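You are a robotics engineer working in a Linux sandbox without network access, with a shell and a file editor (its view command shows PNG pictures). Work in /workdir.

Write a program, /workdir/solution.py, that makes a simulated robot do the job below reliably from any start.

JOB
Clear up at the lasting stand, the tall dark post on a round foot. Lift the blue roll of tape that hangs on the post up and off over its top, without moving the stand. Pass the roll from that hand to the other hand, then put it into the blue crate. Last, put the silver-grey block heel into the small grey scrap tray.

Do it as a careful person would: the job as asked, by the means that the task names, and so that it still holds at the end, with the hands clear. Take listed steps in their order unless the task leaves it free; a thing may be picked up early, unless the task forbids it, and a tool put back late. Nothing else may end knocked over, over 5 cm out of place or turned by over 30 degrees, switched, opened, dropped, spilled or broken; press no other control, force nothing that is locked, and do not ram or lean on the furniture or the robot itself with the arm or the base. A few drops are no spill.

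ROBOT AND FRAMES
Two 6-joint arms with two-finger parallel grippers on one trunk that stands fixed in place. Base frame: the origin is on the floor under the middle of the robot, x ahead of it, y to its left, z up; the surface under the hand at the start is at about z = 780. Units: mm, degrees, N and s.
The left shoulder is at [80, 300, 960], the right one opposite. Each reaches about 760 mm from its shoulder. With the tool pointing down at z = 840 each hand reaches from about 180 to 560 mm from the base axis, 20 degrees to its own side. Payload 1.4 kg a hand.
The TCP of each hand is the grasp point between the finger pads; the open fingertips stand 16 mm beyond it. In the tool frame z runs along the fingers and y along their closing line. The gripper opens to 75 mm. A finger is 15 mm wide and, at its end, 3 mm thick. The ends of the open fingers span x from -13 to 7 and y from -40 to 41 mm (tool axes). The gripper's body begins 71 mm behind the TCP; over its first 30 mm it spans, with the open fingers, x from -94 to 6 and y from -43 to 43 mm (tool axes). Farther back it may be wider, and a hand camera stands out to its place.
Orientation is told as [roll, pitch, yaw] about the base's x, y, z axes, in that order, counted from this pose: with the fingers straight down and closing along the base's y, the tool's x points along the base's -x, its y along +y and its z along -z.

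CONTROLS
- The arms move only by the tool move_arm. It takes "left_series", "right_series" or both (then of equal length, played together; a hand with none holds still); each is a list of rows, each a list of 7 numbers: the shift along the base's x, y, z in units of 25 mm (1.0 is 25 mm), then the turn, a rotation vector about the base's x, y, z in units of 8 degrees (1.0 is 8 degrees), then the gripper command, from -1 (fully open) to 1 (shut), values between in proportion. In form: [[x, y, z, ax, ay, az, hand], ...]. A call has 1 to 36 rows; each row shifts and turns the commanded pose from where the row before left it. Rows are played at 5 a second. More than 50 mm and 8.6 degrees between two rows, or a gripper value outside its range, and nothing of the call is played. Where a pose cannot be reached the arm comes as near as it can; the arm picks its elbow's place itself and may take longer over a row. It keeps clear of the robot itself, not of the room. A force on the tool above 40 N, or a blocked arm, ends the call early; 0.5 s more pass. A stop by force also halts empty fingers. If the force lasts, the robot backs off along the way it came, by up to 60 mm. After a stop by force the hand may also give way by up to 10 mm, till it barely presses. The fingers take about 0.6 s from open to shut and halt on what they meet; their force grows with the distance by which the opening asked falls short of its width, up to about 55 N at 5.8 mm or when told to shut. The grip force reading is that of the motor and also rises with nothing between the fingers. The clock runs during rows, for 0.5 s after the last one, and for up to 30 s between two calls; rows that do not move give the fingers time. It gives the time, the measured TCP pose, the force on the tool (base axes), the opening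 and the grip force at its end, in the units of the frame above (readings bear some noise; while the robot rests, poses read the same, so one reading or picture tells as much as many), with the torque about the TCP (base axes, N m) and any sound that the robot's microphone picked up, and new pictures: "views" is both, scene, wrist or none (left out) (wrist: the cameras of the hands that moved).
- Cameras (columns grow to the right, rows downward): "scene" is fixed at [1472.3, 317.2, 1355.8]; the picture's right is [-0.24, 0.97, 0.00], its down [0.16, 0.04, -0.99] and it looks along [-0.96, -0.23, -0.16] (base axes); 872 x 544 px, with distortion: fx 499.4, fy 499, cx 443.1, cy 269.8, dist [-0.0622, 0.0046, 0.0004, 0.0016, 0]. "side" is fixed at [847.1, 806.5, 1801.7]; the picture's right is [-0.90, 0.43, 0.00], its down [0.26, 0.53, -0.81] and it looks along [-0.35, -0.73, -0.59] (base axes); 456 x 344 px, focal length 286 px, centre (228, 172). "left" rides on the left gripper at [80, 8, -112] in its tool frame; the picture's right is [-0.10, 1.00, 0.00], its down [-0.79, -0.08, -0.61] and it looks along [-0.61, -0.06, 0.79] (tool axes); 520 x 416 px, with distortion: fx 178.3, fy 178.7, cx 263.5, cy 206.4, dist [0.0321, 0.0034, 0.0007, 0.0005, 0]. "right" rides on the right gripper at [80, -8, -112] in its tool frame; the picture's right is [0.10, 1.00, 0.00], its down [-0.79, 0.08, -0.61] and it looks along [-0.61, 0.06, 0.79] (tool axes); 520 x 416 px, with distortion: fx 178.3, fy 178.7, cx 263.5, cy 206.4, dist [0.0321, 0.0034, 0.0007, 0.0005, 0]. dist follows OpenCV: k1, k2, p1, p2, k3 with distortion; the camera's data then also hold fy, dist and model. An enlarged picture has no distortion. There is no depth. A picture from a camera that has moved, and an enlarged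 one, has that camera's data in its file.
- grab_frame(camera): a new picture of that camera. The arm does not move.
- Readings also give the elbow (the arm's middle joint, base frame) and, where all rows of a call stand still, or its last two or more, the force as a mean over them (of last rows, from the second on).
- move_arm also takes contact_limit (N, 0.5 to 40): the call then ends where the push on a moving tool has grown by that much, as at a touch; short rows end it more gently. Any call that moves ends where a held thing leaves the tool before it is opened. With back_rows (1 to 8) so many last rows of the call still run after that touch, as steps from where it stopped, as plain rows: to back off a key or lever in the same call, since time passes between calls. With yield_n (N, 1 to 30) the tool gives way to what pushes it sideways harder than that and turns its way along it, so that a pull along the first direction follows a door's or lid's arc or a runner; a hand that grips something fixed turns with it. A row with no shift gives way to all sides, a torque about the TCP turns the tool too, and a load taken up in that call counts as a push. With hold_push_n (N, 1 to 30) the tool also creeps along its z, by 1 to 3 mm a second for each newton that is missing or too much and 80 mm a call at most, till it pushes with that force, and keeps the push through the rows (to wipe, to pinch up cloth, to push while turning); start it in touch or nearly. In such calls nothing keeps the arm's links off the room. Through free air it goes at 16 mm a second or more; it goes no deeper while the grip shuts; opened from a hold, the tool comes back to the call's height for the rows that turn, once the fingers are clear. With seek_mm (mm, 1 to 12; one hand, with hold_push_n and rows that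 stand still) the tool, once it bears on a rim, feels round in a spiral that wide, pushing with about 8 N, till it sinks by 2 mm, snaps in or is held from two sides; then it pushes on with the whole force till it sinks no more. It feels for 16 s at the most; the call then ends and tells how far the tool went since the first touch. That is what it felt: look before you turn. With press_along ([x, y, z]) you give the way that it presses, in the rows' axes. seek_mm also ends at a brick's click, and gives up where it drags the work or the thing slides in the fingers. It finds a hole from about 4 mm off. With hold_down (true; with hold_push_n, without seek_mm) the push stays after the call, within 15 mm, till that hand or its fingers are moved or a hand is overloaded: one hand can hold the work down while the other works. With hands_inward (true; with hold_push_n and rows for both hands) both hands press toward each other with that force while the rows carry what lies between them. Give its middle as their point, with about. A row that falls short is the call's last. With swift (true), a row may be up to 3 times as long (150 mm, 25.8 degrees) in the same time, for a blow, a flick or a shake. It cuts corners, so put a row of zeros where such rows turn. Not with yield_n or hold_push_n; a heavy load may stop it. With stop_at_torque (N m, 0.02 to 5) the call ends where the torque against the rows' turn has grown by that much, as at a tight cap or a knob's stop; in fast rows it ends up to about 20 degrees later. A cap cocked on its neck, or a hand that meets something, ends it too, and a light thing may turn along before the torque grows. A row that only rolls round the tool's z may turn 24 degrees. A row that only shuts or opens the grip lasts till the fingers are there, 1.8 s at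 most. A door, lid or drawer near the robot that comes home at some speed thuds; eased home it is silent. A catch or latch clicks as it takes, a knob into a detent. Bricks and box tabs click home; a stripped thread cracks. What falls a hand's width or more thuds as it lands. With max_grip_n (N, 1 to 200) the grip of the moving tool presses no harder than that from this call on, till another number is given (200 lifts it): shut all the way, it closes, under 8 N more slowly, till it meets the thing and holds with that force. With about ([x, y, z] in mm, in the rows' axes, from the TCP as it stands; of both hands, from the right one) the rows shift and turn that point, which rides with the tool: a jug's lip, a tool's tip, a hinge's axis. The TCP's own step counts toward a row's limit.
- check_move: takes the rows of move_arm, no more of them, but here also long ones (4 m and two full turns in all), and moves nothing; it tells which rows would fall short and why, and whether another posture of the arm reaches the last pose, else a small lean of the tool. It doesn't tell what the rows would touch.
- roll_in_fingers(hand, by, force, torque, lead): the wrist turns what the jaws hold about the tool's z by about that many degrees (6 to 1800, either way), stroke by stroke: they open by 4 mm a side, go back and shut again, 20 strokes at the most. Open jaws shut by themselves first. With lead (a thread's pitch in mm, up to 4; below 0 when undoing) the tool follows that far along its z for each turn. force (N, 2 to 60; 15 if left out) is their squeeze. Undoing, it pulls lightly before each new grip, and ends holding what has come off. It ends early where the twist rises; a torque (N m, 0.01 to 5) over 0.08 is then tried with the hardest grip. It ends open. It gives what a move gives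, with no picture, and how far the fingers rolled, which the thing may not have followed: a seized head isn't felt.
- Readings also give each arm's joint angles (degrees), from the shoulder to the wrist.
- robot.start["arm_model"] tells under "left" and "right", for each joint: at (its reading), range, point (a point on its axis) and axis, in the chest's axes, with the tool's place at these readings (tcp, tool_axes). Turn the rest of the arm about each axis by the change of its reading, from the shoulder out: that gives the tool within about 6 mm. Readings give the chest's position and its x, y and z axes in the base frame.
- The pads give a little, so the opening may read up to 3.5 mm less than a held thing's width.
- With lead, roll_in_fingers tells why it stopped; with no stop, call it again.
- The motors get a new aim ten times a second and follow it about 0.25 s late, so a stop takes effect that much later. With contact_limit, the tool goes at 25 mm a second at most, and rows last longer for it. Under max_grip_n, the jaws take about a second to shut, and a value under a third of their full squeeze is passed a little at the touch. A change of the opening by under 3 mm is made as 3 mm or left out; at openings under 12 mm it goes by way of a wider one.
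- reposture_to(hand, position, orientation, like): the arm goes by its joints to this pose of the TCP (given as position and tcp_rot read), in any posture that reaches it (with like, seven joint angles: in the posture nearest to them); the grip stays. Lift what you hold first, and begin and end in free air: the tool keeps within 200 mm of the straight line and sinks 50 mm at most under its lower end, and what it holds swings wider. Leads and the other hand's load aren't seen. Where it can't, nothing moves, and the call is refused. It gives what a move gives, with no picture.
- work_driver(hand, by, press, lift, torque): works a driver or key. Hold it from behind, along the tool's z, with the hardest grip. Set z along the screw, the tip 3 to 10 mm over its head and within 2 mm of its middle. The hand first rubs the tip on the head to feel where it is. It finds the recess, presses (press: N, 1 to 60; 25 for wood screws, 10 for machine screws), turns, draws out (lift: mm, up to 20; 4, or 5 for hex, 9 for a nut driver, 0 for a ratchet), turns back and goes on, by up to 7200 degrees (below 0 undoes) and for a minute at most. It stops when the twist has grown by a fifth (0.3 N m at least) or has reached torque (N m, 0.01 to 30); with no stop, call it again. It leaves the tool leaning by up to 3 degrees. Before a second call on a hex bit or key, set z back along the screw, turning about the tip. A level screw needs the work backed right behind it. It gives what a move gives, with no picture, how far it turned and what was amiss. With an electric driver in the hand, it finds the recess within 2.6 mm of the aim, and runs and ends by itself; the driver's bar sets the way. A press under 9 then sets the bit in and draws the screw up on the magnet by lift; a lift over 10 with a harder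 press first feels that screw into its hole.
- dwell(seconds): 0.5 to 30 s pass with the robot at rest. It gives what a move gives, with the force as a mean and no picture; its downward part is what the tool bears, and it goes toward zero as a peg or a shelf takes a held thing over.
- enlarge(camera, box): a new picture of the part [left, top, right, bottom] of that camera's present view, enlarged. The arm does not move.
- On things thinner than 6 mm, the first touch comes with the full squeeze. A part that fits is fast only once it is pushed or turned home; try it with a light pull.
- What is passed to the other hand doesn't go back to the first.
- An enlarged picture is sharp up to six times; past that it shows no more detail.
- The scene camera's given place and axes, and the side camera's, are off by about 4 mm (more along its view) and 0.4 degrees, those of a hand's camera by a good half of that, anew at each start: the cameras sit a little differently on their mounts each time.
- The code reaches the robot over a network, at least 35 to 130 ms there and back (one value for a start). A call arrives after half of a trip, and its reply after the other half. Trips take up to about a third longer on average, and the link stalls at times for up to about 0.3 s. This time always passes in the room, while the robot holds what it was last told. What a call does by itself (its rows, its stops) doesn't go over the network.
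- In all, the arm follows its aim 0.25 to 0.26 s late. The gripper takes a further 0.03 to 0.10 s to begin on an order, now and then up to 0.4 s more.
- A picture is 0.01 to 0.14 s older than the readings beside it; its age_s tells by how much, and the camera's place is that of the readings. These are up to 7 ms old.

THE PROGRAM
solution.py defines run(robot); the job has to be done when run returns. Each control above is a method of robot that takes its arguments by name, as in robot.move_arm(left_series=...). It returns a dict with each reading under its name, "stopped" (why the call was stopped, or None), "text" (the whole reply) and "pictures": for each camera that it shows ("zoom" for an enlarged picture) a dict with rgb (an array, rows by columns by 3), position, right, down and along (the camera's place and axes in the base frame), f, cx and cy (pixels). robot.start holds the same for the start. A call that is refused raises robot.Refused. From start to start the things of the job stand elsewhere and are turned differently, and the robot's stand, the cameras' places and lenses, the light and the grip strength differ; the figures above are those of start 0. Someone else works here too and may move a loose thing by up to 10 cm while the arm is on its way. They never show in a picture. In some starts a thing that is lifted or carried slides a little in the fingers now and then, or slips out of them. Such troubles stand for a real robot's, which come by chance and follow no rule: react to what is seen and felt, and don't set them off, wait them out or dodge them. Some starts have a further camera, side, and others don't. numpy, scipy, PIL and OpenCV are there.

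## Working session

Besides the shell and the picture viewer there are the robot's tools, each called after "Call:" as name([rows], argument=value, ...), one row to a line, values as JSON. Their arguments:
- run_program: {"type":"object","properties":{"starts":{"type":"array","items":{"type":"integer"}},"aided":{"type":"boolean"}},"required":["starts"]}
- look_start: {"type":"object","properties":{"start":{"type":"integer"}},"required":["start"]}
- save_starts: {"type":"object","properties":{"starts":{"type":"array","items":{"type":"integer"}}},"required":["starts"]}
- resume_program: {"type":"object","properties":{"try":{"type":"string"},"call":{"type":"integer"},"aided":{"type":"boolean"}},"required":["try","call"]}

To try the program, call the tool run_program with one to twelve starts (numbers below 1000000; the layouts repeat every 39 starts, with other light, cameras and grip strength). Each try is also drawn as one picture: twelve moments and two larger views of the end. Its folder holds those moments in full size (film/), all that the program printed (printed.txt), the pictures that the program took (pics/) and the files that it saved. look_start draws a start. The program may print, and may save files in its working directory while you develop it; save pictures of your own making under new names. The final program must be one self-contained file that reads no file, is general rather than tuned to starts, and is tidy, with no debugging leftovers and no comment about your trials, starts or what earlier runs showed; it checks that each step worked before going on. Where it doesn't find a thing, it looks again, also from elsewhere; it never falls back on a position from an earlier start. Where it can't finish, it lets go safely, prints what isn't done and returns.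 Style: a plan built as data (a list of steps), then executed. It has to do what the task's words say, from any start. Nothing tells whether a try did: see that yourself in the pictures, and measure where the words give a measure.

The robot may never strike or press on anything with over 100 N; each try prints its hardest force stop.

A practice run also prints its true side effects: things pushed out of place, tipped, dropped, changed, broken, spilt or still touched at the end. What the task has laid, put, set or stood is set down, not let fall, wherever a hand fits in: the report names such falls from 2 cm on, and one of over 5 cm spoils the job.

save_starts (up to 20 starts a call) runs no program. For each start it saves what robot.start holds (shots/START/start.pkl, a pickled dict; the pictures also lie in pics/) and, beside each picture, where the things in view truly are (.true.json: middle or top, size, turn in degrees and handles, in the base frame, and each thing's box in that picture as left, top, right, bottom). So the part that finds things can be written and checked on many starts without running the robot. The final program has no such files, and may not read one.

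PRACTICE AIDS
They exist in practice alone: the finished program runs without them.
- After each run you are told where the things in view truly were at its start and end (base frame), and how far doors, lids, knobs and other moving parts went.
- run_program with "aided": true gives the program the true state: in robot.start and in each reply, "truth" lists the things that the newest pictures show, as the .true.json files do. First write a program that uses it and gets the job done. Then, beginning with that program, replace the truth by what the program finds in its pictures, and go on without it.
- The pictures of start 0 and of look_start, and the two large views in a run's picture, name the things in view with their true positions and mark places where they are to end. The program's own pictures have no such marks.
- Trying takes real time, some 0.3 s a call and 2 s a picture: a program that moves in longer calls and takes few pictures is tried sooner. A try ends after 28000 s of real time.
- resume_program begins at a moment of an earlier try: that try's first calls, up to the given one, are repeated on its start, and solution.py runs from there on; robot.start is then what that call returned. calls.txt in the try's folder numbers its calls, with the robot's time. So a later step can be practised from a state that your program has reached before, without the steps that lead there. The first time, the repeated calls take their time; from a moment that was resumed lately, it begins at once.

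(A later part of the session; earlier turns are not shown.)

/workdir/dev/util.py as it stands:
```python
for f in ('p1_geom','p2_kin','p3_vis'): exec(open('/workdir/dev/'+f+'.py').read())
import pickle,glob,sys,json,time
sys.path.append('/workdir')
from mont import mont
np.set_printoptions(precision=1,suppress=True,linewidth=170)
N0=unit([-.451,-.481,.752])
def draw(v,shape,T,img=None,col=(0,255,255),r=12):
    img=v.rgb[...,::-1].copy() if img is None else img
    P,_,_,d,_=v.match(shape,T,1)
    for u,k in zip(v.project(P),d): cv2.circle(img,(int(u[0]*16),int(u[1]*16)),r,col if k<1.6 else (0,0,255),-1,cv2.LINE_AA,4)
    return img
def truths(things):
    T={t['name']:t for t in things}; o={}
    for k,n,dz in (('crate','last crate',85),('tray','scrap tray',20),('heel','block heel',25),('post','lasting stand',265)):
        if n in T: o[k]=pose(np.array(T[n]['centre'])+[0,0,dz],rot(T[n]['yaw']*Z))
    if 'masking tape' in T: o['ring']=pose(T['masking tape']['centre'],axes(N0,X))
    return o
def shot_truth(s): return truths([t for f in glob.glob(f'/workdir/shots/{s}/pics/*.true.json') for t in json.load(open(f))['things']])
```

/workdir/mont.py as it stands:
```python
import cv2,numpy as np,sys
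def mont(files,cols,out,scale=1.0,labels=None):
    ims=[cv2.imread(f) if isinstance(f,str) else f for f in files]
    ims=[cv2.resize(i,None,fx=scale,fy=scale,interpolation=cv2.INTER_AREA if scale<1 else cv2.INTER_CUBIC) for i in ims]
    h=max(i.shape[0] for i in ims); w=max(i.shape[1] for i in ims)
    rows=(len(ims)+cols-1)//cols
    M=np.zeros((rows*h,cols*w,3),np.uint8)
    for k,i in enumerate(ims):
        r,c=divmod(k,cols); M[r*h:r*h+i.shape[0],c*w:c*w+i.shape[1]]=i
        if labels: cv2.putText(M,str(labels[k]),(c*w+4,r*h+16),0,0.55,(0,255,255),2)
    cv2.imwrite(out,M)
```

```bash
cd /workdir/dev; cat p6_job.py
```

```text
# ---------------------------------------------------------------- the robot at the bench

BENCH_HEIGHT = 780.0
GAZE = unit([-0.16, 0, 1])  # the middle of what a hand's camera sees past the fingers, in the tool frame
TRUNK = [box(pose([0, 0, 860]), [100, 400, 45]), tube(pose(), 45, 900, 1600)]
UNSEEN = box(pose([1420, 0, 1000]), [1000, 2000, 1000])  # shunned till the stand and the crate are found


def on_bench(point):
    return np.array([*point[:2], BENCH_HEIGHT])


class Workplace:
    """The arms, the cameras and the things, with ways to find, take and put down a thing."""

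    def __init__(self, robot):
        self.robot, self.rng = robot, np.random.default_rng(0)
        self.arms = {side: Arm(robot, side) for side in ("left", "right")}
        self.things = self.post, self.roll, self.crate, self.heel, self.tray = Post(), Roll(), Crate(), Heel(), Tray()
        self.cameras = {name: Camera(picture) for name, picture in robot.start["pictures"].items()}
        self.fixed = [name for name in ("scene", "side") if name in self.cameras]
        self.bench = on_bench([550.0, 0.0])  # the middle of the work

    def obstacles(self, arm, *ignored):
        """What this arm has to keep clear of; the bench comes first."""
        found = [box(pose([1000, 0, BENCH_HEIGHT - 500]), [850, 2000, 500]), *TRUNK]
        if self.post.T is None or self.crate.T is None:
            found.append(UNSEEN)
        for other in self.arms.values():
            if other is not arm and other not in ignored:
                found.append(cluster(*other.chain.balls(other.q, hand_balls(other.width))))
        for thing in self.things:
            if thing.known and thing is not arm.load and thing not in ignored:
                found += thing.solids()
        return found

    def travel(self, arm, joints, margin=40.0):
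        arm.travel(joints, self.obstacles(arm), self.rng, margin)

    def choose(self, arm, marks, joints, least, bonus=0.0):
        """The index of the best marked way to hold the tool."""
        if not (marks >= least).any():
            raise Trouble(f"the {arm.side} hand has no room")
        ease = np.minimum(arm.chain.slack(joints).min(-1), 50) / 5 - norm(joints[:, 0] - arm.q) / 30
        return np.argmax(np.where(marks >= least, marks + bonus + ease, -np.inf))

    # ------------------------------------------------------------ seeing

    def view(self, name, middle=None, size=None):
        """A new picture; enlarged to `size` mm round a point if that is given and in view."""
        camera, arm, window = self.cameras[name], self.arms.get(name), None
        if arm:
            camera.T = arm.T @ arm.mount
        if size:
            pixel, whole = camera.project(middle), np.array([camera.width, camera.height])
            half = camera.f * size / max((middle - camera.eye) @ camera.T[:3, 2], 1) * whole / camera.height
            if camera.shows(pixel) and half[1] < camera.height / 2:
                corner = np.clip(pixel - half, 0, whole - 2 * half)
                window = [int(v) for v in (*corner, *(corner + 2 * half))]
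        if window:
            view = View(self.robot.enlarge(camera=name, box=window)["pictures"]["zoom"])
        else:
            view = View(self.robot.grab_frame(camera=name)["pictures"][name])
        if arm:
            view.T = arm.T @ inv(arm.reading) @ view.T
        return view

    def sight(self, thing, name, T, least):
        """The fit of a thing near this pose if it has the least score, else None."""
        fit = thing.refine(self.view(name, place(T), thing.size), T)
        return fit if fit.score >= least else None

    def search(self, thing, name):
        """Fits of a thing anywhere in a camera's view; a small one is checked in an enlarged picture."""
        for rough in thing.candidates(self.view(name), self.bench)[:3]:
            if rough.score > 0.6 * thing.good:
                fit = self.sight(thing, name, rough.T, thing.good) if thing.size else rough
                if fit and fit.score >= thing.good:
                    yield fit

    def spot(self, thing, name):
        """Look for a thing with one camera, first where it was. Returns the fit, or None."""
        fit = (thing.known and self.sight(thing, name, thing.T, thing.fair)) or next(self.search(thing, name), None)
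        if fit:
            thing.T, thing.astray = fit.T, False
        return fit

    def look_at(self, arm, target, distances, elevations, margin=45.0, unlike=()):
        """Bring a hand's camera to where it sees a point freely, if possible along a new ray. Returns the ray."""
        n, uniform = 1500, self.rng.uniform
        azimuth, elevation = bearing(target - arm.chain.base) + uniform(-80, 80, n), uniform(*elevations, n)
        across = heading(azimuth + 90)
        turn = rot(elevation[:, None] * across) @ axes(heading(azimuth), across) @ rot(uniform(-110, 110, (n, 1)) * Z)
        rays = turn @ GAZE
        eyes = target - rays * uniform(*distances, (n, 1))
        obstacles = self.obstacles(arm)
        marks, joints = arm.rate(pose(eyes - turn @ place(arm.mount), turn)[:, None], arm.cover(), obstacles, margin)
        line = target + (eyes - target)[:, None] * np.linspace(0.35, 1, 15)[:, None]
        hidden = np.min([distance(line).min(-1) for distance in obstacles if distance is not UNSEEN], 0)
        bonus = np.minimum(hidden, 50) + sum(30 * np.minimum(norm(rays - ray), 0.8) for ray in unlike)
        best = self.choose(arm, marks, joints, margin / 2, bonus - norm(joints[:, 0] - arm.q) / 10)
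        self.travel(arm, joints[best, 0], margin)
        return rays[best]

    def find(self, thing, arm):
        """Get a close and central look at a thing with a hand's camera, searching from several places."""
        last = [] if thing.T is None else [on_bench(place(thing.T))]
        haunts = cycle([*last, self.bench, on_bench(place(self.post.T)), place(self.crate.T)])
        rays, lead = [], thing.known
        for attempt in range(10):
            if not lead and attempt % 3 == 0:
                lead = any(self.spot(thing, name) for name in self.fixed)
            if lead:
                target, distances = place(thing.T), (220, 340)
            else:
                target, distances = next(haunts) + attempt * self.rng.uniform(-15, 15, 3) * [1, 1, 0], (330, 480)
            elevations = (35, 75) if target[2] < BENCH_HEIGHT + 250 else (0, 35)
            rays.append(self.look_at(arm, target, distances, elevations, unlike=rays[-2:]))
            fit = self.spot(thing, arm.side)
            if fit and lead and norm(place(thing.T) - target) < 70:
                return fit
            lead = bool(fit)
        raise Trouble(f"the {thing.name} isn't found")

    def check_hold(self, arm):
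        """See whether the load has slid or turned between the pads. Returns the picture."""
        thing, tool = arm.load, arm.T
        view = self.view(arm.side, place(thing.T), thing.size)
        fits = [view.fit(thing.shape, tool @ pose(rotation=rot(turn * Y)) @ arm.hold, (8, 2, 8, 2, 10, 2), 7, tool[:3, :3])
                for turn in (0, -16, 16)]
        fit = max(fits, key=lambda fit: fit.score + 0.08 * (fit is fits[0]))
        if fit.score >= thing.fair:
            thing.T, arm.hold = fit.T, inv(tool) @ fit.T
        return view

    def check_place(self, container, arm):
        """Look whether a container is still where it was. Returns how far it has been shifted."""
        before, cameras = place(container.T), [arm.side, *self.fixed]
        if not any(self.spot(container, name) for name in (cameras if container.size else cameras[1:] + cameras[:1])):
            raise Trouble(f"the {container.name} isn't seen")
        return place(container.T) - before

    # ------------------------------------------------------------ handling

    def grasp(self, arm, thing, grips, index, joints):
        """Go to one of a thing's grips, looking again on the way, and shut the fingers."""
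        def nearest_grip(near, allowed):
            tools = thing.T @ grips.poses
            misses = distance_of_poses(near, tools)
            if misses.min() > allowed:
                raise Trouble(f"the {thing.name} isn't where it was")
            return tools[misses.argmin()]

        target, way = thing.T @ grips.poses[index], []
        arm.set_opening(grips.opening)
        self.travel(arm, joints)
        try:
            for stations, allowed in (((65, 48, 35), 30), ((22, 10, 0), 10)):
                way.append(arm.T)
                if not self.spot(thing, arm.side):
                    raise Trouble(f"the {thing.name} isn't seen before the hand")
                target = nearest_grip(target, allowed)
                for station in stations:
                    arm.slide(backed(target, station))
                arm.settle(backed(target, station), within=4)
            arm.set_opening(0)
            if not grips.widths[0] <= arm.width <= grips.widths[1]:
                raise Trouble(f"the fingers didn't close on the {thing.name}")
            if fit := self.sight(thing, arm.side, thing.T, thing.good):
                thing.T = fit.T
                nearest_grip(arm.T, 20)
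        except Trouble:
            arm.set_opening(grips.opening)
            for T in reversed(way):
                arm.slide(T)
            raise
        arm.load, arm.hold, arm.widths = thing, inv(arm.T) @ thing.T, grips.widths

    def let_go(self, arm, opening, way=None):
        """Open the fingers and draw them off this way, or else back along themselves."""
        arm.load, start = None, arm.T
        arm.set_opening(opening)
        for station in (14, 32, 60):
            arm.slide(backed(start, station) if way is None else shifted(start, station * way))

    def regroup(self):
        """Feel what the hands still hold; one that has lost its load is drawn back and opened."""
        for arm in self.arms.values():
            with suppress(Trouble):
                arm.send([])
            if arm.opening == 0 and not arm.load:
                with suppress(Trouble):
                    tools = np.array([shifted(backed(arm.T, back), up * Z) for back, up in ((60, 0), (45, 30), (15, 45))])
                    marks, joints = arm.rate(tools[:, None], arm.cover(), self.obstacles(arm), 20)
                    arm.slide(tools[self.choose(arm, marks, joints, 0, [10, 5, 0])])
                arm.set_opening(OPEN)

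    def rate_places(self, arm, thing, hold, rest, spots, step=10):
        """Ways to set a thing, held like this, down on one of the spots with the rotation `rest` or a turn of it."""
        k, yaw = grid(range(len(spots)), np.arange(0, 360, step))
        height = -(thing.shape.grid @ rest[2]).min()
        tools = pose(spots[k.astype(int)] + height * Z, rot(yaw[:, None] * Z) @ rest) @ inv(hold)
        obstacles = self.obstacles(arm, thing)
        hand = hand_balls(min(arm.width + 14, OPEN))
        opened, joints = arm.rate(np.stack([shifted(tools, 60 * Z), tools], 1), hand, obstacles[1:], 45)
        carried = arm.room(joints[:, 1], arm.cover(arm.width, thing, hold), obstacles[1:]).min(-1)
        over_bench = arm.room(joints[:, 1], hand[hand[:, 2] < -30], obstacles[:1]).min(-1)
        marks = np.min([opened, carried, 1.5 * over_bench], 0)
        return tools, marks, joints, -norm(spots[k.astype(int)] - spots.mean(0)) / 12

    def pick_up(self, arm, thing, container=None):
        """Take a thing from where it lies, in a way that also suits the container it is meant for."""
        for grips in thing.grips():
            tools = thing.T @ grips.poses
            marks, joints = arm.rate(np.stack([backed(tools, 80), tools, shifted(tools, 50 * Z)], 1),
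                                     hand_balls(grips.opening), self.obstacles(arm, thing))
            for k in np.argsort(-marks)[:12] if container else ():
                later = self.rate_places(arm, thing, inv(grips.poses[k]), thing.T[:3, :3], container.spots(), 20)[1]
                marks[k] = 100 + min(marks[k], max(later.max(), -3))
            marks -= 100 * bool(container)
            if marks.max() > -4:
                break
        index = self.choose(arm, marks, joints, -4)
        self.grasp(arm, thing, grips, index, joints[index, 0])
        arm.slide(shifted(arm.T, 50 * Z))

    def set_down(self, arm, spots, container=None):
        """Set the load down on one of the spots, let go of it and draw back."""
        thing = arm.load
        self.check_hold(arm)
        options = []
        for lean in (0, 8, -8, 16, -16):
            rest = rot(lean * unit(np.cross(Z, arm.T[:3, 2]))) @ levelled(thing.T)[:3, :3]
            tools, marks, joints, bonus = self.rate_places(arm, thing, arm.hold, rest, spots)
            options.append((tools, marks, joints, bonus - abs(lean)))
            if marks.max() >= 10:
                break
        tools, marks, joints, bonus = map(np.concatenate, zip(*options))
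        best = self.choose(arm, marks, joints, 2, bonus)
        goal = tools[best] @ arm.hold
        self.travel(arm, joints[best, 0])
        self.check_hold(arm)
        if distance_of_poses(tools[best], goal @ inv(arm.hold)) > 10:
            raise Trouble(f"the {thing.name} has slid in the fingers")
        shift = self.check_place(container, arm) if container else np.zeros(3)
        if norm(shift) > 25:
            raise Trouble(f"the {container.name} isn't where it was")
        target = shifted(goal, shift) @ inv(arm.hold)
        for height in (42, 28, 18):
            arm.slide(shifted(target, height * Z), pace=5)
        arm.lower_till_borne((place(arm.T) - place(target))[2])
        self.let_go(arm, np.clip(arm.width + 14, 40, OPEN), Z)


# ---------------------------------------------------------------- the job's steps

class Job(Workplace):
    """Each step can be begun anew from wherever a trouble has left things."""

    LIFT = ((6, 0), (22, 0), (45, 6), (PIN_HEIGHT + 45, 15))  # the roll's heights over the cap, and its tilts there

    def __init__(self, robot):
        super().__init__(robot)
        self.giver = self.taker = None
        self.anchors, self.passed = {}, False

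    def raise_hands(self):
        for arm in self.arms.values():
            if place(arm.T)[2] < BENCH_HEIGHT + 200:
                outward = heading(bearing(place(arm.T) - arm.chain.base) + 90)
                high = on_bench(place(arm.T)) + 260 * Z
                arm.slide(pose(high, rot(-28 * outward) @ axes(-Z, arm.T[:3, 1])), pace=15)
            arm.slide(arm.chain.forward(FOLDED), pace=20)

    def anchor(self, thing, name):
        """Note where a thing is, and how surely. A container stands level on the bench."""
        shift, lean = (7, 1.0) if name in self.fixed else (40, 5.0)
        if isinstance(thing, Container):
            thing.T = levelled(pose(on_bench(place(thing.T)) + thing.outside[2] * Z, thing.T[:3, :3]))
            self.anchors[thing] = Anchor(thing.T, np.array([shift, shift, 5, 0.2, 0.2, 0.2]))
        else:
            self.anchors[thing] = Anchor(thing.T, np.array([shift] * 3 + [lean] * 3))

    def survey_with(self, name):
        if self.crate.T is None and self.spot(self.crate, name):
            self.anchor(self.crate, name)
        for roll in self.search(self.roll, name) if self.post.T is None else ():
            if self.sight(self.post, name, Post.under(roll.T), Post.good):
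                self.roll.T, self.post.T = roll.T, Post.under(roll.T)
                self.anchor(self.roll, name)
                break
        return self.crate.T is not None and self.post.T is not None

    def survey(self):
        if not any(self.survey_with(name) for name in self.fixed):
            for height, y, side in ((400, -300, "right"), (120, 300, "left"), (400, 300, "left"), (120, -300, "right")):
                target = self.bench + [0, y, height] + self.rng.uniform(-60, 60, 3)
                self.look_at(self.arms[side], target, (350, 650), (-10, 50))
                found = self.survey_with(side)
                self.travel(self.arms[side], FOLDED)
                if found:
                    break
            else:
                raise Trouble("the crate, or the roll on its post, isn't found")
        self.bench = on_bench((place(self.post.T) + place(self.crate.T)) / 2)
        sides = ("right", "left") if place(self.post.T)[1] < place(self.crate.T)[1] else ("left", "right")
        self.giver, self.taker = (self.arms[side] for side in sides)

    def calibrate(self, role, name, looks):
        """Let an arm learn its errors by looking at a thing from some directions."""
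        arm, thing, rays = getattr(self, role), getattr(self, name), []
        where = ((380, 600), (25, 80)) if thing is self.crate else ((260, 360), (-5, 35))
        for _ in range(looks + 3):
            rays.append(self.look_at(arm, place(self.anchors[thing].T), *where, margin=70, unlike=rays[-1:]))
            for camera in self.fixed[:1] if thing is self.crate else ():
                if self.spot(thing, camera) and norm(place(thing.T) - place(self.anchors[thing].T)) > 25:
                    self.anchor(thing, camera)
            fit = self.spot(thing, arm.side)
            if fit and norm(place(fit.T) - place(self.anchors[thing].T)) < 80:
                thing.T = arm.learn(self.anchors[thing], fit)
                looks -= 1
                if not looks:
                    return
        raise Trouble(f"the {arm.side} hand doesn't see the {thing.name}")

    def fold(self, role):
        self.travel(getattr(self, role), FOLDED)

    def over_post(self, hold, turn, height, tilt):
        """Tool poses that hold the roll, level and turned like this, round the post's axis; the hand's side dips."""
        fingers = (turn @ inv(hold)[..., :3, :3])[..., 2]
        return pose(place(self.post.T) + height * Z, rot(tilt * unit(np.cross(fingers, Z))) @ turn) @ inv(hold)

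    def place_post(self):
        """The roll shows where the post is as long as it hangs as it did at first."""
        if upward(self.roll.T) @ upward(self.anchors[self.roll].T) > np.cos(np.radians(15)):
            self.post.T = Post.under(self.roll.T)

    def take_hanging_roll(self):
        arm, roll = self.giver, self.roll
        roll.T = pose(place(roll.T), tilt_to(upward(roll.T)))
        self.place_post()
        grips = roll.by_faces()
        hanging = roll.T @ grips.poses
        lifted = [self.over_post(inv(grips.poses), np.eye(3), *stage) for stage in ((-8, 0), *self.LIFT[1::2])]
        marks, joints = arm.rate(np.stack([backed(hanging, 90), hanging, *lifted], 1),
                                 hand_balls(grips.opening), self.obstacles(arm, roll))
        index = self.choose(arm, marks, joints, 0)
        self.grasp(arm, roll, grips, index, joints[index, 0])
        self.place_post()

    def centre_on_post(self):
        """See how the roll sits in the fingers, and how far to the side the post is."""
        view, post = self.check_hold(self.giver), self.post
        fit = post.refine(view, post.T)
        if fit.score >= post.good:
            side = unit(np.cross(Z, place(post.T) - view.eye))
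            post.T = shifted(post.T, side * np.clip((place(fit.T) - place(post.T)) @ side, -6, 6))

    def unthread(self):
        """Swing the roll level about its high side, then lift it over the cap and the pin."""
        arm, roll, post = self.giver, self.roll, self.post
        self.centre_on_post()
        tilt, first = rotvec(tilt_to(upward(roll.T))), place(roll.T) - place(post.T)
        last = np.array([0, 0, max(first[2], -8)])
        for share in (0.15, 0.35, 0.55, 0.78, 1.0):
            rise = 1 - np.sinc(norm(tilt) * (1 - share) / 180) * (1 - share) / np.sinc(norm(tilt) / 180)
            middle = place(post.T) + first + (last - first) * [share, share, rise]
            arm.slide(pose(middle, rot(tilt * (1 - share)) @ levelled(roll.T)[:3, :3]) @ inv(arm.hold), pace=5)
            if share in (0.55, 1.0):
                self.centre_on_post()
        turn = levelled(roll.T)[:3, :3]
        for height, dip in self.LIFT:
            if height > last[2]:
                arm.slide(self.over_post(arm.hold, turn, height, dip), pace=7)

    def lift_off(self):
        """Get the roll into the first hand and clear of the post, wherever it is by now."""
        arm, roll = self.giver, self.roll
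        if not arm.load:
            if not roll.known or not self.post.threads(roll):
                self.find(roll, arm)
            if self.post.threads(roll):
                self.take_hanging_roll()
            else:
                self.pick_up(arm, roll)
        if self.post.threads(roll):
            self.unthread()
        self.check_hold(arm)
        if self.post.threads(roll):
            raise Trouble("the roll is still round the post")

    def crate_grips(self):
        """Grips on the roll that lean so that the second hand can lay it in the crate."""
        kinds = [self.roll.by_wall([pitch], [side]) for pitch in (20, 28, 35, 42, 47) for side in (1, -1)]
        marks = [self.rate_places(self.taker, self.roll, inv(kind.poses[0]), np.eye(3), self.crate.spots(), 20)[1].max()
                 for kind in kinds]
        fitting = [kind.poses for kind, mark in zip(kinds, marks) if mark >= min(25, max(marks) - 5)]
        return kinds[0]._replace(poses=np.concatenate(fitting))

    def off_giver(self, grips):
        """Those of the grips that keep off the first hand."""
        first, second = hand_balls(55), hand_balls(grips.opening)
        distance = cluster(apply(inv(self.giver.hold), first[:, :3]), first[:, 3])
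        apart = np.min([(distance(apply(backed(grips.poses, back), second[:, :3])) - second[:, 3]).min(-1)
                        for back in (0, 40, 80)], 0)
        return grips._replace(poses=grips.poses[apart >= min(20, apart.max() - 3)])

    def meeting_place(self, grips):
        """Joints for the first arm that offer the roll, low over the bench and level if that can be."""
        giver, taker, n = self.giver, self.taker, 4000
        low, high = self.bench + [-150, -220, 110], self.bench + [40, 220, 350]
        turns = rot(self.rng.normal(0, 1, (n, 3)) * self.rng.choice([0, 15, 90], (n, 1)))
        rolls = pose(self.rng.uniform(low, high, (n, 3)),
                     turns @ rot(self.rng.uniform(-180, 180, (n, 1)) * Z) @ levelled(self.roll.T)[:3, :3])
        for scatter in (1.0, 0.6, 0.3, 0.0):
            marks, offering = giver.rate((rolls @ inv(giver.hold))[:, None], giver.cover(), self.obstacles(giver, taker))
            which = self.rng.choice(np.argsort(-marks)[:max((marks > 5).sum(), 1)], 3000)
            rolls, marks, offering = rolls[which], marks[which], offering[which]
            tools = rolls @ grips.poses[self.rng.integers(len(grips.poses), size=len(which))]
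            taking, joints = taker.rate(np.stack([backed(tools, 80), tools], 1), hand_balls(grips.opening),
                                        self.obstacles(taker, giver, self.roll))
            between = taker.room(joints[:, 1], hand_balls(grips.opening),
                                 [cluster(*giver.chain.balls(offering[:, 0], hand_balls(55)))]).min(-1)
            marks = np.min([marks, taking, between + 20], 0)
            bonus = -norm((place(rolls) - self.bench) * [1, 0.5, 1]) / 20 - 20 * norm(rolls[:, :2, 2])
            if not scatter:
                return offering[self.choose(giver, marks, offering, 10, bonus), 0]
            parents = rolls[np.argsort(-marks - bonus)[:20]].repeat(20, 0)
            rolls = moved(parents, scatter * self.rng.normal(0, [25, 25, 25, 6, 6, 12], (len(parents), 6)))
            rolls[:, :3, 3] = np.clip(place(rolls), low, high)

    def offer_and_take(self):
        giver, taker, roll = self.giver, self.taker, self.roll
        grips = self.crate_grips()
        self.travel(giver, self.meeting_place(self.off_giver(grips)))
        self.check_hold(giver)
        grips = self.off_giver(grips)
        tools = roll.T @ grips.poses
        marks, joints = taker.rate(np.stack([backed(tools, 80), tools], 1), hand_balls(grips.opening),
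                                   self.obstacles(taker, roll))
        index = self.choose(taker, marks, joints, 3)
        self.grasp(taker, roll, grips, index, joints[index, 0])

    def hand_over(self):
        """Pass the roll; from then on it is the second hand's, even if it has to be picked up again."""
        if self.passed:
            return
        if not self.taker.load:
            if norm(self.taker.q - FOLDED) > 15:
                self.fold("taker")
            if not self.giver.load:
                self.lift_off()
            self.offer_and_take()
        self.passed = True
        self.let_go(self.giver, 55)
        self.taker.send([])

    def find_tray(self):
        """Find the tray, and let the first arm learn the bench's height and level from it."""
        fit = self.find(self.tray, self.giver)
        self.anchor(self.tray, self.giver.side)
        self.tray.T = self.giver.learn(self.anchors[self.tray], fit)

    def put_into(self, role, name, container_name):
        arm, thing, container = (getattr(self, key) for key in (role, name, container_name))
        if not arm.load:
            self.find(thing, arm)
            if container.holds(thing):
                self.check_place(container, arm)
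        if arm.load or not container.holds(thing):
            if not arm.load:
                self.pick_up(arm, thing, container)
            self.set_down(arm, container.spots(), container)
            if not self.spot(thing, arm.side):
                self.find(thing, arm)
            self.check_place(container, arm)
        if not container.holds(thing):
            raise Trouble(f"the {thing.name} isn't in the {container.name}")

    def put_aside(self, arm):
        """Set down what a hand holds: back on the post if it is still round it, else on a free spot."""
        if arm.load is self.roll and self.post.threads(self.roll):
            arm.lower_till_borne(max((place(self.roll.T) - place(self.anchors[self.roll].T))[2], 0))
            self.let_go(arm, 55)
        elif arm.load:
            for thing in (self.tray, self.heel):
                if not thing.known:
                    any(self.spot(thing, name) for name in self.fixed)
            x, y = grid([-120, -60, 0], np.arange(-300, 301, 50))
            self.set_down(arm, self.bench + np.column_stack([x, y, 0 * x]))


Step = namedtuple("Step", "text action arguments")

PLAN = [
    Step("raise the hands", Job.raise_hands, ()),
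    Step("find the stand, the roll and the crate", Job.survey, ()),
    Step("check the second arm by the crate", Job.calibrate, ("taker", "crate", 2)),
    Step("draw the second hand back", Job.fold, ("taker",)),
    Step("check the first arm by the crate", Job.calibrate, ("giver", "crate", 1)),
    Step("check the first arm by the roll", Job.calibrate, ("giver", "roll", 2)),
    Step("lift the roll off the post", Job.lift_off, ()),
    Step("pass the roll to the other hand", Job.hand_over, ()),
    Step("draw the first hand back", Job.fold, ("giver",)),
    Step("put the roll into the crate", Job.put_into, ("taker", "roll", "crate")),
    Step("take the second hand clear", Job.fold, ("taker",)),
    Step("find the tray", Job.find_tray, ()),
    Step("put the heel into the tray", Job.put_into, ("giver", "heel", "tray")),
    Step("take the first hand clear", Job.fold, ("giver",)),
]
TRIES = 6


def carry_out(job, step, tries=TRIES):
    """Try a step till it works. Returns whether it did."""
    for _ in range(tries):
        try:
            step.action(job, *step.arguments)
            return True
        except (Trouble, job.robot.Refused) as trouble:
            print(f"{step.text}: {trouble}")
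            with suppress(Trouble, job.robot.Refused):
                job.regroup()
    return False


def run(robot):
    job = Job(robot)
    for index, step in enumerate(PLAN):
        if not carry_out(job, step):
            for arm in job.arms.values():
                carry_out(job, Step(f"free the {arm.side} hand", Job.put_aside, (arm,)), 3)
                carry_out(job, Step(f"take the {arm.side} hand clear", Job.travel, (arm, FOLDED)), 2)
            print("Not done:", "; ".join(left.text for left in PLAN[index:]))
            return
    print("Done: the roll is in the crate and the heel in the tray.")
```

```bash
cd /workdir/dev; cat hooks.py sm.py ov.py t21.py; ls ../runs/012_start28 | head -80; grep -n "" ../runs/012_start28/log.txt | sed -n '/#9[0-9] /,/#13[0-9] /p' | cut -c1-220 | head -70
```

```text
# ================= dev hooks
import pickle, traceback, time, sys
np.set_printoptions(precision=1,suppress=True,linewidth=200)
_F=open('log.txt','w'); _L=[]; _N=[0]; _J=[]
def log(*a): print(*a,file=_F,flush=True)
def _caller(k=2):
    f=sys._getframe(k); n=[]
    while f and len(n)<3:
        if f.f_code.co_name not in('w','<genexpr>','<lambda>','<listcomp>'): n.append(f.f_code.co_name)
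        f=f.f_back
    return '<'.join(n)
class _R:
    def __init__(s,r): s._r=r; s.start=r.start; s.Refused=r.Refused; s.n=0; s.last=r.start; s.truth={t['name']:t for t in r.start.get('truth',[])}
    def __getattr__(s,k):
        def f(**kw):
            r=getattr(s._r,k)(**kw); s.n+=1
            if 'time_s' in r: s.last=r
            for t in r.get('truth',[]): s.truth[t['name']]=t
            if r.get('stopped'): log('   STOPPED',r['stopped'])
            for key in r:
                if 'sound' in key or 'heard' in key or 'hand ' in key: log('   ',key,r[key])
            return r
        return f
_send=Arm.send
def w(s,poses,rest=2,**o):
    try: return _send(s,poses,rest,**o)
    finally:
        qa=s.chain.inverse(s.aim,s.joints)[0]; _J.append((s.side,qa,s.joints,s.force,_caller()))
        log('#%d t%.0f'%(s.robot.n,s.robot.last['time_s']),s.side[0],_caller(),len(poses),place(s.T),'lag',gap(s.reading,s.aim),'F',s.force,'w',s.width)
Arm.send=w
_learn=Arm.learn
def w(s,*a):
    r=_learn(s,*a); log('  offset',s.side,s.offset); return r
Arm.learn=w
_view=Workplace.view
def w(s,name,*a):
    v=_view(s,name,*a); v.name=name; v.n=s.robot.n; v.fits=[]; v.who=_caller(); v.truth=dict(s.robot.truth); _flush(); _L.append(v); return v
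Workplace.view=w
_fit=View.fit
def w(v,shape,T,*a):
    f=_fit(v,shape,T,*a)
    if hasattr(v,'fits'): v.fits.append((shape,T,f))
    return f
View.fit=w
_names={id(v):k for k,v in list(globals().items()) if isinstance(v,Shape)}
_P=[]
def _flush():
    while _L:
        v=_L.pop(); img=v.rgb[...,::-1].copy(); tag=''; rec={}
        for sh in {id(f[0]):f[0] for f in v.fits}.values():
            _,T,f=max([f for f in v.fits if f[0] is sh],key=lambda f:f[2].score); nm=_names[id(sh)]; tag+='_'+nm; rec[nm]=(v.fits[0][1],f.T,f.score)
            P,_,_,d,_=v.match(sh,f.T,1)
            for u,k in zip(v.project(P),d): cv2.circle(img,(int(u[0]*16),int(u[1]*16)),14,(0,255,255) if k<1.6 else (0,0,255),-1,cv2.LINE_AA,4)
            log('  see#%d'%v.n,v.name,v.who,nm,'%.2f'%f.score,place(f.T),'n',f.T[:3,2].round(2).tolist(),'d',gap([g for g in v.fits if g[0] is sh][0][1],f.T))
            cv2.putText(img,'%d %s %s %.2f'%(v.n,v.name,nm,f.score),(4,16*len(rec)),0,.5,(0,255,0),1)
        cv2.imwrite('o%03d%s.jpg'%(v.n,tag),img)
        _P.append(dict(n=v.n,name=v.name,who=v.who,rgb=v.rgb,T=v.T,K=v.K,dist=v.dist,f=v.f,fits=rec,truth=v.truth))
_send2=Arm.send
def w(s,*a,**k): _flush(); return _send2(s,*a,**k)
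Arm.send=w
_init=Trouble.__init__
def w(s,m): _flush(); log('TROUBLE',m); _init(s,m)
Trouble.__init__=w
_run=run
def run(robot):
    t=time.process_time()
    try: _run(_R(robot))
    except Exception: print(traceback.format_exc()[-700:]); log(traceback.format_exc())
    _flush(); log('cpu',time.process_time()-t); pickle.dump((_P,_J),open('log.pkl','wb'))
import sys,re,glob,collections
import numpy as np
for d in [d for a in sys.argv[1:] for d in sorted(glob.glob(f'/workdir/runs/{a}*'))]:
    L=open(d+'/log.txt').read().split('\n'); sc=collections.defaultdict(list); F=[]; lag=[]
    for l in L:
        m=re.match(r'\s+see#(\d+) (\w+) (\S+) (\w+) ([\d.]+)',l)
        if m: sc[m[4][0]+('f' if m[2] in('scene','side') else 'h' if 'check_hold' in m[3] else '')].append(int(float(m[5])*100))
        m=re.match(r'#(\d+) t\d+ \w (\S+) .*lag \[(.*?)\] F \[(.*?)\]',l)
        if m: F.append((round(np.linalg.norm([float(x) for x in m[4].split()])),m[1])); lag.append((round(np.linalg.norm([float(x) for x in m[3].split()[:3]])),m[1]))
    print(d.split('/')[-1],'F%d#%s'%max(F),'lag%d#%s'%max(lag),' '.join(k+':'+','.join(map(str,v if len(v)<5 else sorted(v)[:3])) for k,v in sc.items()))
    for i,l in enumerate(L):
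        if re.search('TROUBLE|STOPPED|sound|heard|Error',l): print('    ',next((x.split()[0] for x in L[i::-1] if x[:1]=='#'),''),l.strip()[:170])
import sys,glob,cv2; sys.path.append('/workdir')
from mont import mont
ims=[]
for a in sys.argv[1:]:
    if '_' in a: run=a; continue
    f=glob.glob(f'/workdir/runs/{run}/o{int(a):03d}*.jpg')[0]; i=cv2.imread(f); s=min(520/i.shape[1],417/i.shape[0]); ims.append(cv2.resize(i,None,fx=s,fy=s,interpolation=cv2.INTER_AREA))
mont(ims,min(4,len(ims)),'/workdir/v/a.png',.9)
from util import *
exec(open('p4_things.py').read())
def mk(p):
    v=View.__new__(View); v.rgb=p['rgb']; v.height,v.width=v.rgb.shape[:2]; v.T=p['T']; v.K=p['K']; v.dist=p['dist']; v.f=p['f']; v.blue=blue_mask(v.rgb); v.known_edges={}; return v
if __name__=='__main__':
  H=Heel(); R=[]
  for run in sorted(glob.glob('/workdir/runs/01[01]*')):
    P,J=pickle.load(open(run+'/log.pkl','rb'))
    for p in P:
        if 'HEEL' in p['fits'] and p['who'].startswith('sight'):
            v=mk(p); T0,T1,s=p['fits']['HEEL']; o=[]
            for t in (1.5,4,7):
                H.spread=(15,15,10,t,t,15); f=H.refine(v,T0); o.append(f.score)
            R.append((s,run[-7:],p['n'],p['name'][0],np.round(o,2).tolist(),place(f.T).round(),'%.0f'%np.degrees(np.arccos(f.T[2,2]))))
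  R.sort(key=lambda r:r[0])
  for r in R:
    if .33<r[0]<.72: print(*r[1:])
calls.txt
film
film.png
log.pkl
log.txt
o005_CRATE.jpg
o006_ROLL.jpg
o007_ROLL.jpg
o008_POST.jpg
o010_CRATE.jpg
o011_CRATE.jpg
o013_CRATE.jpg
o014_CRATE.jpg
o017_CRATE.jpg
o018_CRATE.jpg
o020_ROLL.jpg
o022_ROLL.jpg
o025_ROLL.jpg
o029_ROLL.jpg
o034_ROLL.jpg
o035_ROLL_POST.jpg
o039_ROLL_POST.jpg
o042_ROLL_POST.jpg
o047_ROLL.jpg
o050_ROLL.jpg
o053_ROLL.jpg
o058_ROLL.jpg
o063_ROLL.jpg
o071_ROLL.jpg
o073_ROLL.jpg
o074_CRATE.jpg
o090_ROLL.jpg
o091_CRATE.jpg
o093_TRAY.jpg
o094_TRAY.jpg
o096_TRAY.jpg
o097_HEEL.jpg
o098_HEEL.jpg
o100_HEEL.jpg
o103_HEEL.jpg
o104_HEEL.jpg
o105_HEEL.jpg
o111_HEEL.jpg
o114_HEEL.jpg
o118_HEEL.jpg
o123_HEEL.jpg
o125_HEEL.jpg
o132_HEEL.jpg
o133_HEEL.jpg
o134_HEEL.jpg
o135_HEEL.jpg
o136_HEEL.jpg
o137_HEEL.jpg
o138_HEEL.jpg
o140_HEEL.jpg
o141_HEEL.jpg
o142_HEEL.jpg
o143_HEEL.jpg
o145_HEEL.jpg
o146_HEEL.jpg
o147_HEEL.jpg
o148_HEEL.jpg
o150_HEEL.jpg
o151_HEEL.jpg
o152_HEEL.jpg
o153_HEEL.jpg
o154_HEEL.jpg
o155_HEEL.jpg
o156_HEEL.jpg
o157_HEEL.jpg
o158_HEEL.jpg
o159_HEEL.jpg
o162_HEEL.jpg
o163_HEEL.jpg
o164_HEEL.jpg
o166_HEEL.jpg
o167_HEEL.jpg
o168_HEEL.jpg
o169_HEEL.jpg
o171_HEEL.jpg
96:  see#90 left sight<spot<put_into ROLL 0.78 [688. 260. 796.] n [-0.01, -0.02, 1.0] d [ 0.8  1.9 -0.3  1.1  0.9 -0.7]
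97:  see#91 scene sight<spot<check_place CRATE 0.81 [680.3 258.1 947.8] n [-0.0, 0.01, 1.0] d [ 0.3  0.1 -0.1 -0.   0.   0. ]
98:#92 t166 l travel<travel<fold 32 [ 321.2  297.7 1017.3] lag [-1.6  2.4 -1.7 -0.1  0.2  0.6] F [ 2.4 -0.1  2.1] w 39.5
99:  see#93 scene search<spot<find TRAY 0.53 [555.7 -19.8 812.3] n [0.0, 0.01, 1.0] d [ 2.6  0.4  0.3 -0.4  0.3 -1.2]
100:  see#94 scene sight<search<spot TRAY 0.68 [566.2 -15.8 817.9] n [-0.0, 0.0, 1.0] d [10.5  4.1  5.6 -0.1 -0.   0.2]
101:#95 t173 r travel<travel<look_at 18 [ 460.1 -100.8  980.7] lag [ 2.7  4.9  1.6  0.3 -0.3  0.4] F [-3.2 -1.5 -1.8] w 54.6
102:  offset right [ 0.6 -0.1  0.8  2.2  0.9  1.8]
103:  see#96 right sight<spot<find TRAY 0.79 [559.9 -16.9 819.6] n [0.01, -0.0, 1.0] d [-6.2 -1.1  1.7  0.2  0.4  2.2]
104:  see#97 scene search<spot<find HEEL 0.87 [ 585.7 -227.9  840.1] n [0.01, 0.0, 1.0] d [ 5.6  4.4  3.1 -0.1  0.9 -3.4]
105:  see#98 scene sight<search<spot HEEL 0.77 [ 592.2 -223.6  844.3] n [0.0, -0.0, 1.0] d [6.4 4.2 4.2 0.2 0.  0.8]
106:#99 t179 r travel<travel<look_at 12 [ 490.3 -215.8  981.9] lag [ 0.7 -2.7  5.2 -0.4 -0.5 -0.6] F [-1.3  0.1 -1.5] w 54.6
107:  see#100 right sight<spot<find HEEL 0.81 [ 579.  -234.2  844.1] n [0.01, 0.01, 1.0] d [-13.1 -10.6  -0.2  -0.3   0.7   1.2]
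108:#101 t181 r set_opening<grasp<pick_up 0 [ 490.8 -216.9  982.4] lag [ 0.3 -1.6  4.7 -0.3 -0.4 -0.3] F [2.4 0.5 0.6] w 74.5
109:#102 t185 r travel<travel<grasp 13 [ 529.8 -207.2  890.1] lag [ 1.5  2.7 -1.1 -0.1  0.  -0.2] F [-3.6 -1.9 -0.6] w 74.5
110:  see#103 right sight<spot<grasp HEEL 0.25 [ 562.6 -194.8  847.3] n [-0.01, -0.07, 1.0] d [-16.5  39.4   3.2   1.8  -4.2 113.4]
111:  see#104 right search<spot<grasp HEEL 0.91 [ 535.4 -300.4  842.7] n [0.01, 0.01, 1.0] d [-10.7  13.8   5.7  -0.3   0.4   2.8]
112:  see#105 right sight<search<spot HEEL 0.78 [ 535.8 -300.8  842.5] n [0.01, -0.0, 1.0] d [ 0.3 -0.4 -0.2  0.1  0.4 -1.4]
113:TROUBLE the heel isn't where it was
114:#106 t188 r set_opening<grasp<pick_up 0 [ 529.9 -207.   890.2] lag [ 1.4  2.5 -1.2 -0.1  0.1 -0.3] F [-4.1 -2.2  0.1] w 74.5
115:#107 t189 r slide<grasp<pick_up 1 [ 529.9 -206.9  890.2] lag [ 1.3  2.2 -1.3 -0.1  0.2 -0.3] F [-2.8 -3.2 -0.1] w 74.5
116:#108 t190 l regroup<carry_out<run 0 [ 319.8  297.6 1016.4] lag [-0.2  2.5 -0.8 -0.1  0.1  0.4] F [ 0.2 -0.1  0.5] w 39.5
117:#109 t191 r regroup<carry_out<run 0 [ 530.  -206.8  890.3] lag [ 1.2  2.1 -1.4 -0.1  0.2 -0.3] F [-3.5 -1.7 -0.2] w 74.5
118:#110 t195 r travel<travel<look_at 9 [ 483.9 -238.6  947.7] lag [-0.9  0.1  2.9 -0.4 -0.3 -0.3] F [ 4.1  1.5 -0.1] w 74.5
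119:  see#111 right sight<spot<find HEEL 0.78 [ 533.7 -300.2  842.3] n [0.01, -0.01, 1.0] d [-2.   0.6 -0.2  0.3  0.8 -0.1]
120:#112 t197 r set_opening<grasp<pick_up 0 [ 483.8 -238.6  947.6] lag [-0.8  0.1  3.  -0.4 -0.3 -0.3] F [ 3.1  1.  -0.3] w 74.5
121:#113 t200 r travel<travel<grasp 8 [ 490.6 -264.5  893.2] lag [ 0.  -0.3 -5.8  0.1  1.   0.3] F [0.1 1.2 2.3] w 74.5
122:  see#114 right sight<spot<grasp HEEL 0.78 [ 533.9 -303.5  841.8] n [0.01, -0.0, 1.0] d [ 0.2 -3.3 -0.5  0.1  0.6 -0.3]
123:#115 t202 r slide<grasp<pick_up 3 [ 495.6 -276.1  873.3] lag [ 3.6  1.1 -2.3  0.3  0.   0.2] F [-2.4  0.2 -0.4] w 74.5
124:#116 t204 r slide<grasp<pick_up 2 [ 507.6 -282.2  864.2] lag [ 5.   0.7 -1.3  0.4 -0.2  0.2] F [-3.4 -0.8  0.7] w 74.5
125:#117 t205 r slide<grasp<pick_up 2 [ 517.1 -288.3  856. ] lag [ 4.4  0.4 -0.9  0.5 -0.2  0.4] F [-3.9 -0.6  1.2] w 74.5
126:  see#118 right sight<spot<grasp HEEL 0.80 [ 534.1 -304.2  841.8] n [0.01, 0.0, 1.0] d [ 0.2 -0.8  0.1 -0.1  0.4 -0.5]
127:#119 t207 r slide<grasp<pick_up 2 [ 524.3 -295.2  847. ] lag [ 4.2  0.4 -0.3  0.2 -0.   0.2] F [-4.   0.   0.4] w 74.5
128:#120 t208 r slide<grasp<pick_up 2 [ 531.5 -302.2  840.1] lag [ 3.7  1.6 -0.9  0.1  0.   0.2] F [-4.1  0.2  0.6] w 74.5
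129:#121 t210 r slide<grasp<pick_up 1 [ 535.5 -304.6  832.9] lag [ 4.8  0.4 -0.9 -0.  -0.1  0.2] F [-4.4  0.4  0.5] w 74.5
130:#122 t211 r set_opening<grasp<pick_up 0 [ 538.9 -304.3  833.9] lag [ 1.5  0.1 -2.  -0.1  0.2  0.2] F [-0.8 -0.1  1.1] w 59.2
131:  see#123 right sight<grasp<pick_up HEEL 0.78 [ 534.8 -304.2  842.2] n [0.01, 0.02, 1.0] d [ 0.7  0.1  0.4 -1.   0.8  7.7]
132:#124 t214 r slide<pick_up<put_into 6 [ 534.4 -303.8  870.6] lag [ 5.7 -0.4 11.7  0.2 -1.5 -0. ] F [-0.1 -0.9 -3.6] w 56.5
133:  see#125 right check_hold<set_down<put_into HEEL 0.32 [ 533.6 -306.8  869.4] n [0.42, -0.21, 0.88] d [ 2.9 -3.2 -9.6 14.  22.7  1.1]
134:   STOPPED stopped in row 10 (right hand): the held thing left the tool; the commanded pose is now the measured one
135:    heard thud, thud
136:TROUBLE the heel has left the right hand
137:#127 t219 r travel<travel<set_down 32 [ 546.8 -221.1  896.4] lag [0. 0. 0. 0. 0. 0.] F [ 0.4 -0.1 -1. ] w 0.0
138:#128 t220 l regroup<carry_out<run 0 [ 319.6  297.6 1016.1] lag [-0.   2.5 -0.5 -0.1  0.1  0.4] F [0.1 0.7 0.7] w 39.5
139:#129 t221 r regroup<carry_out<run 0 [ 546.8 -221.   896.4] lag [ 0.  -0.1  0.   0.   0.   0. ] F [-0.1 -0.4  0.6] w 0.0
140:#130 t223 r slide<regroup<carry_out 6 [ 511.8 -208.7  937.4] lag [-3.3 -1.1  3.9 -0.1 -0.1 -0.4] F [ 4.   0.4 -0.2] w 0.0
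```

```bash
cd /workdir/dev; python3 ov.py 012_start28 114 118 123 125 132 133 134 135 && echo ok
```

```text
ok
```

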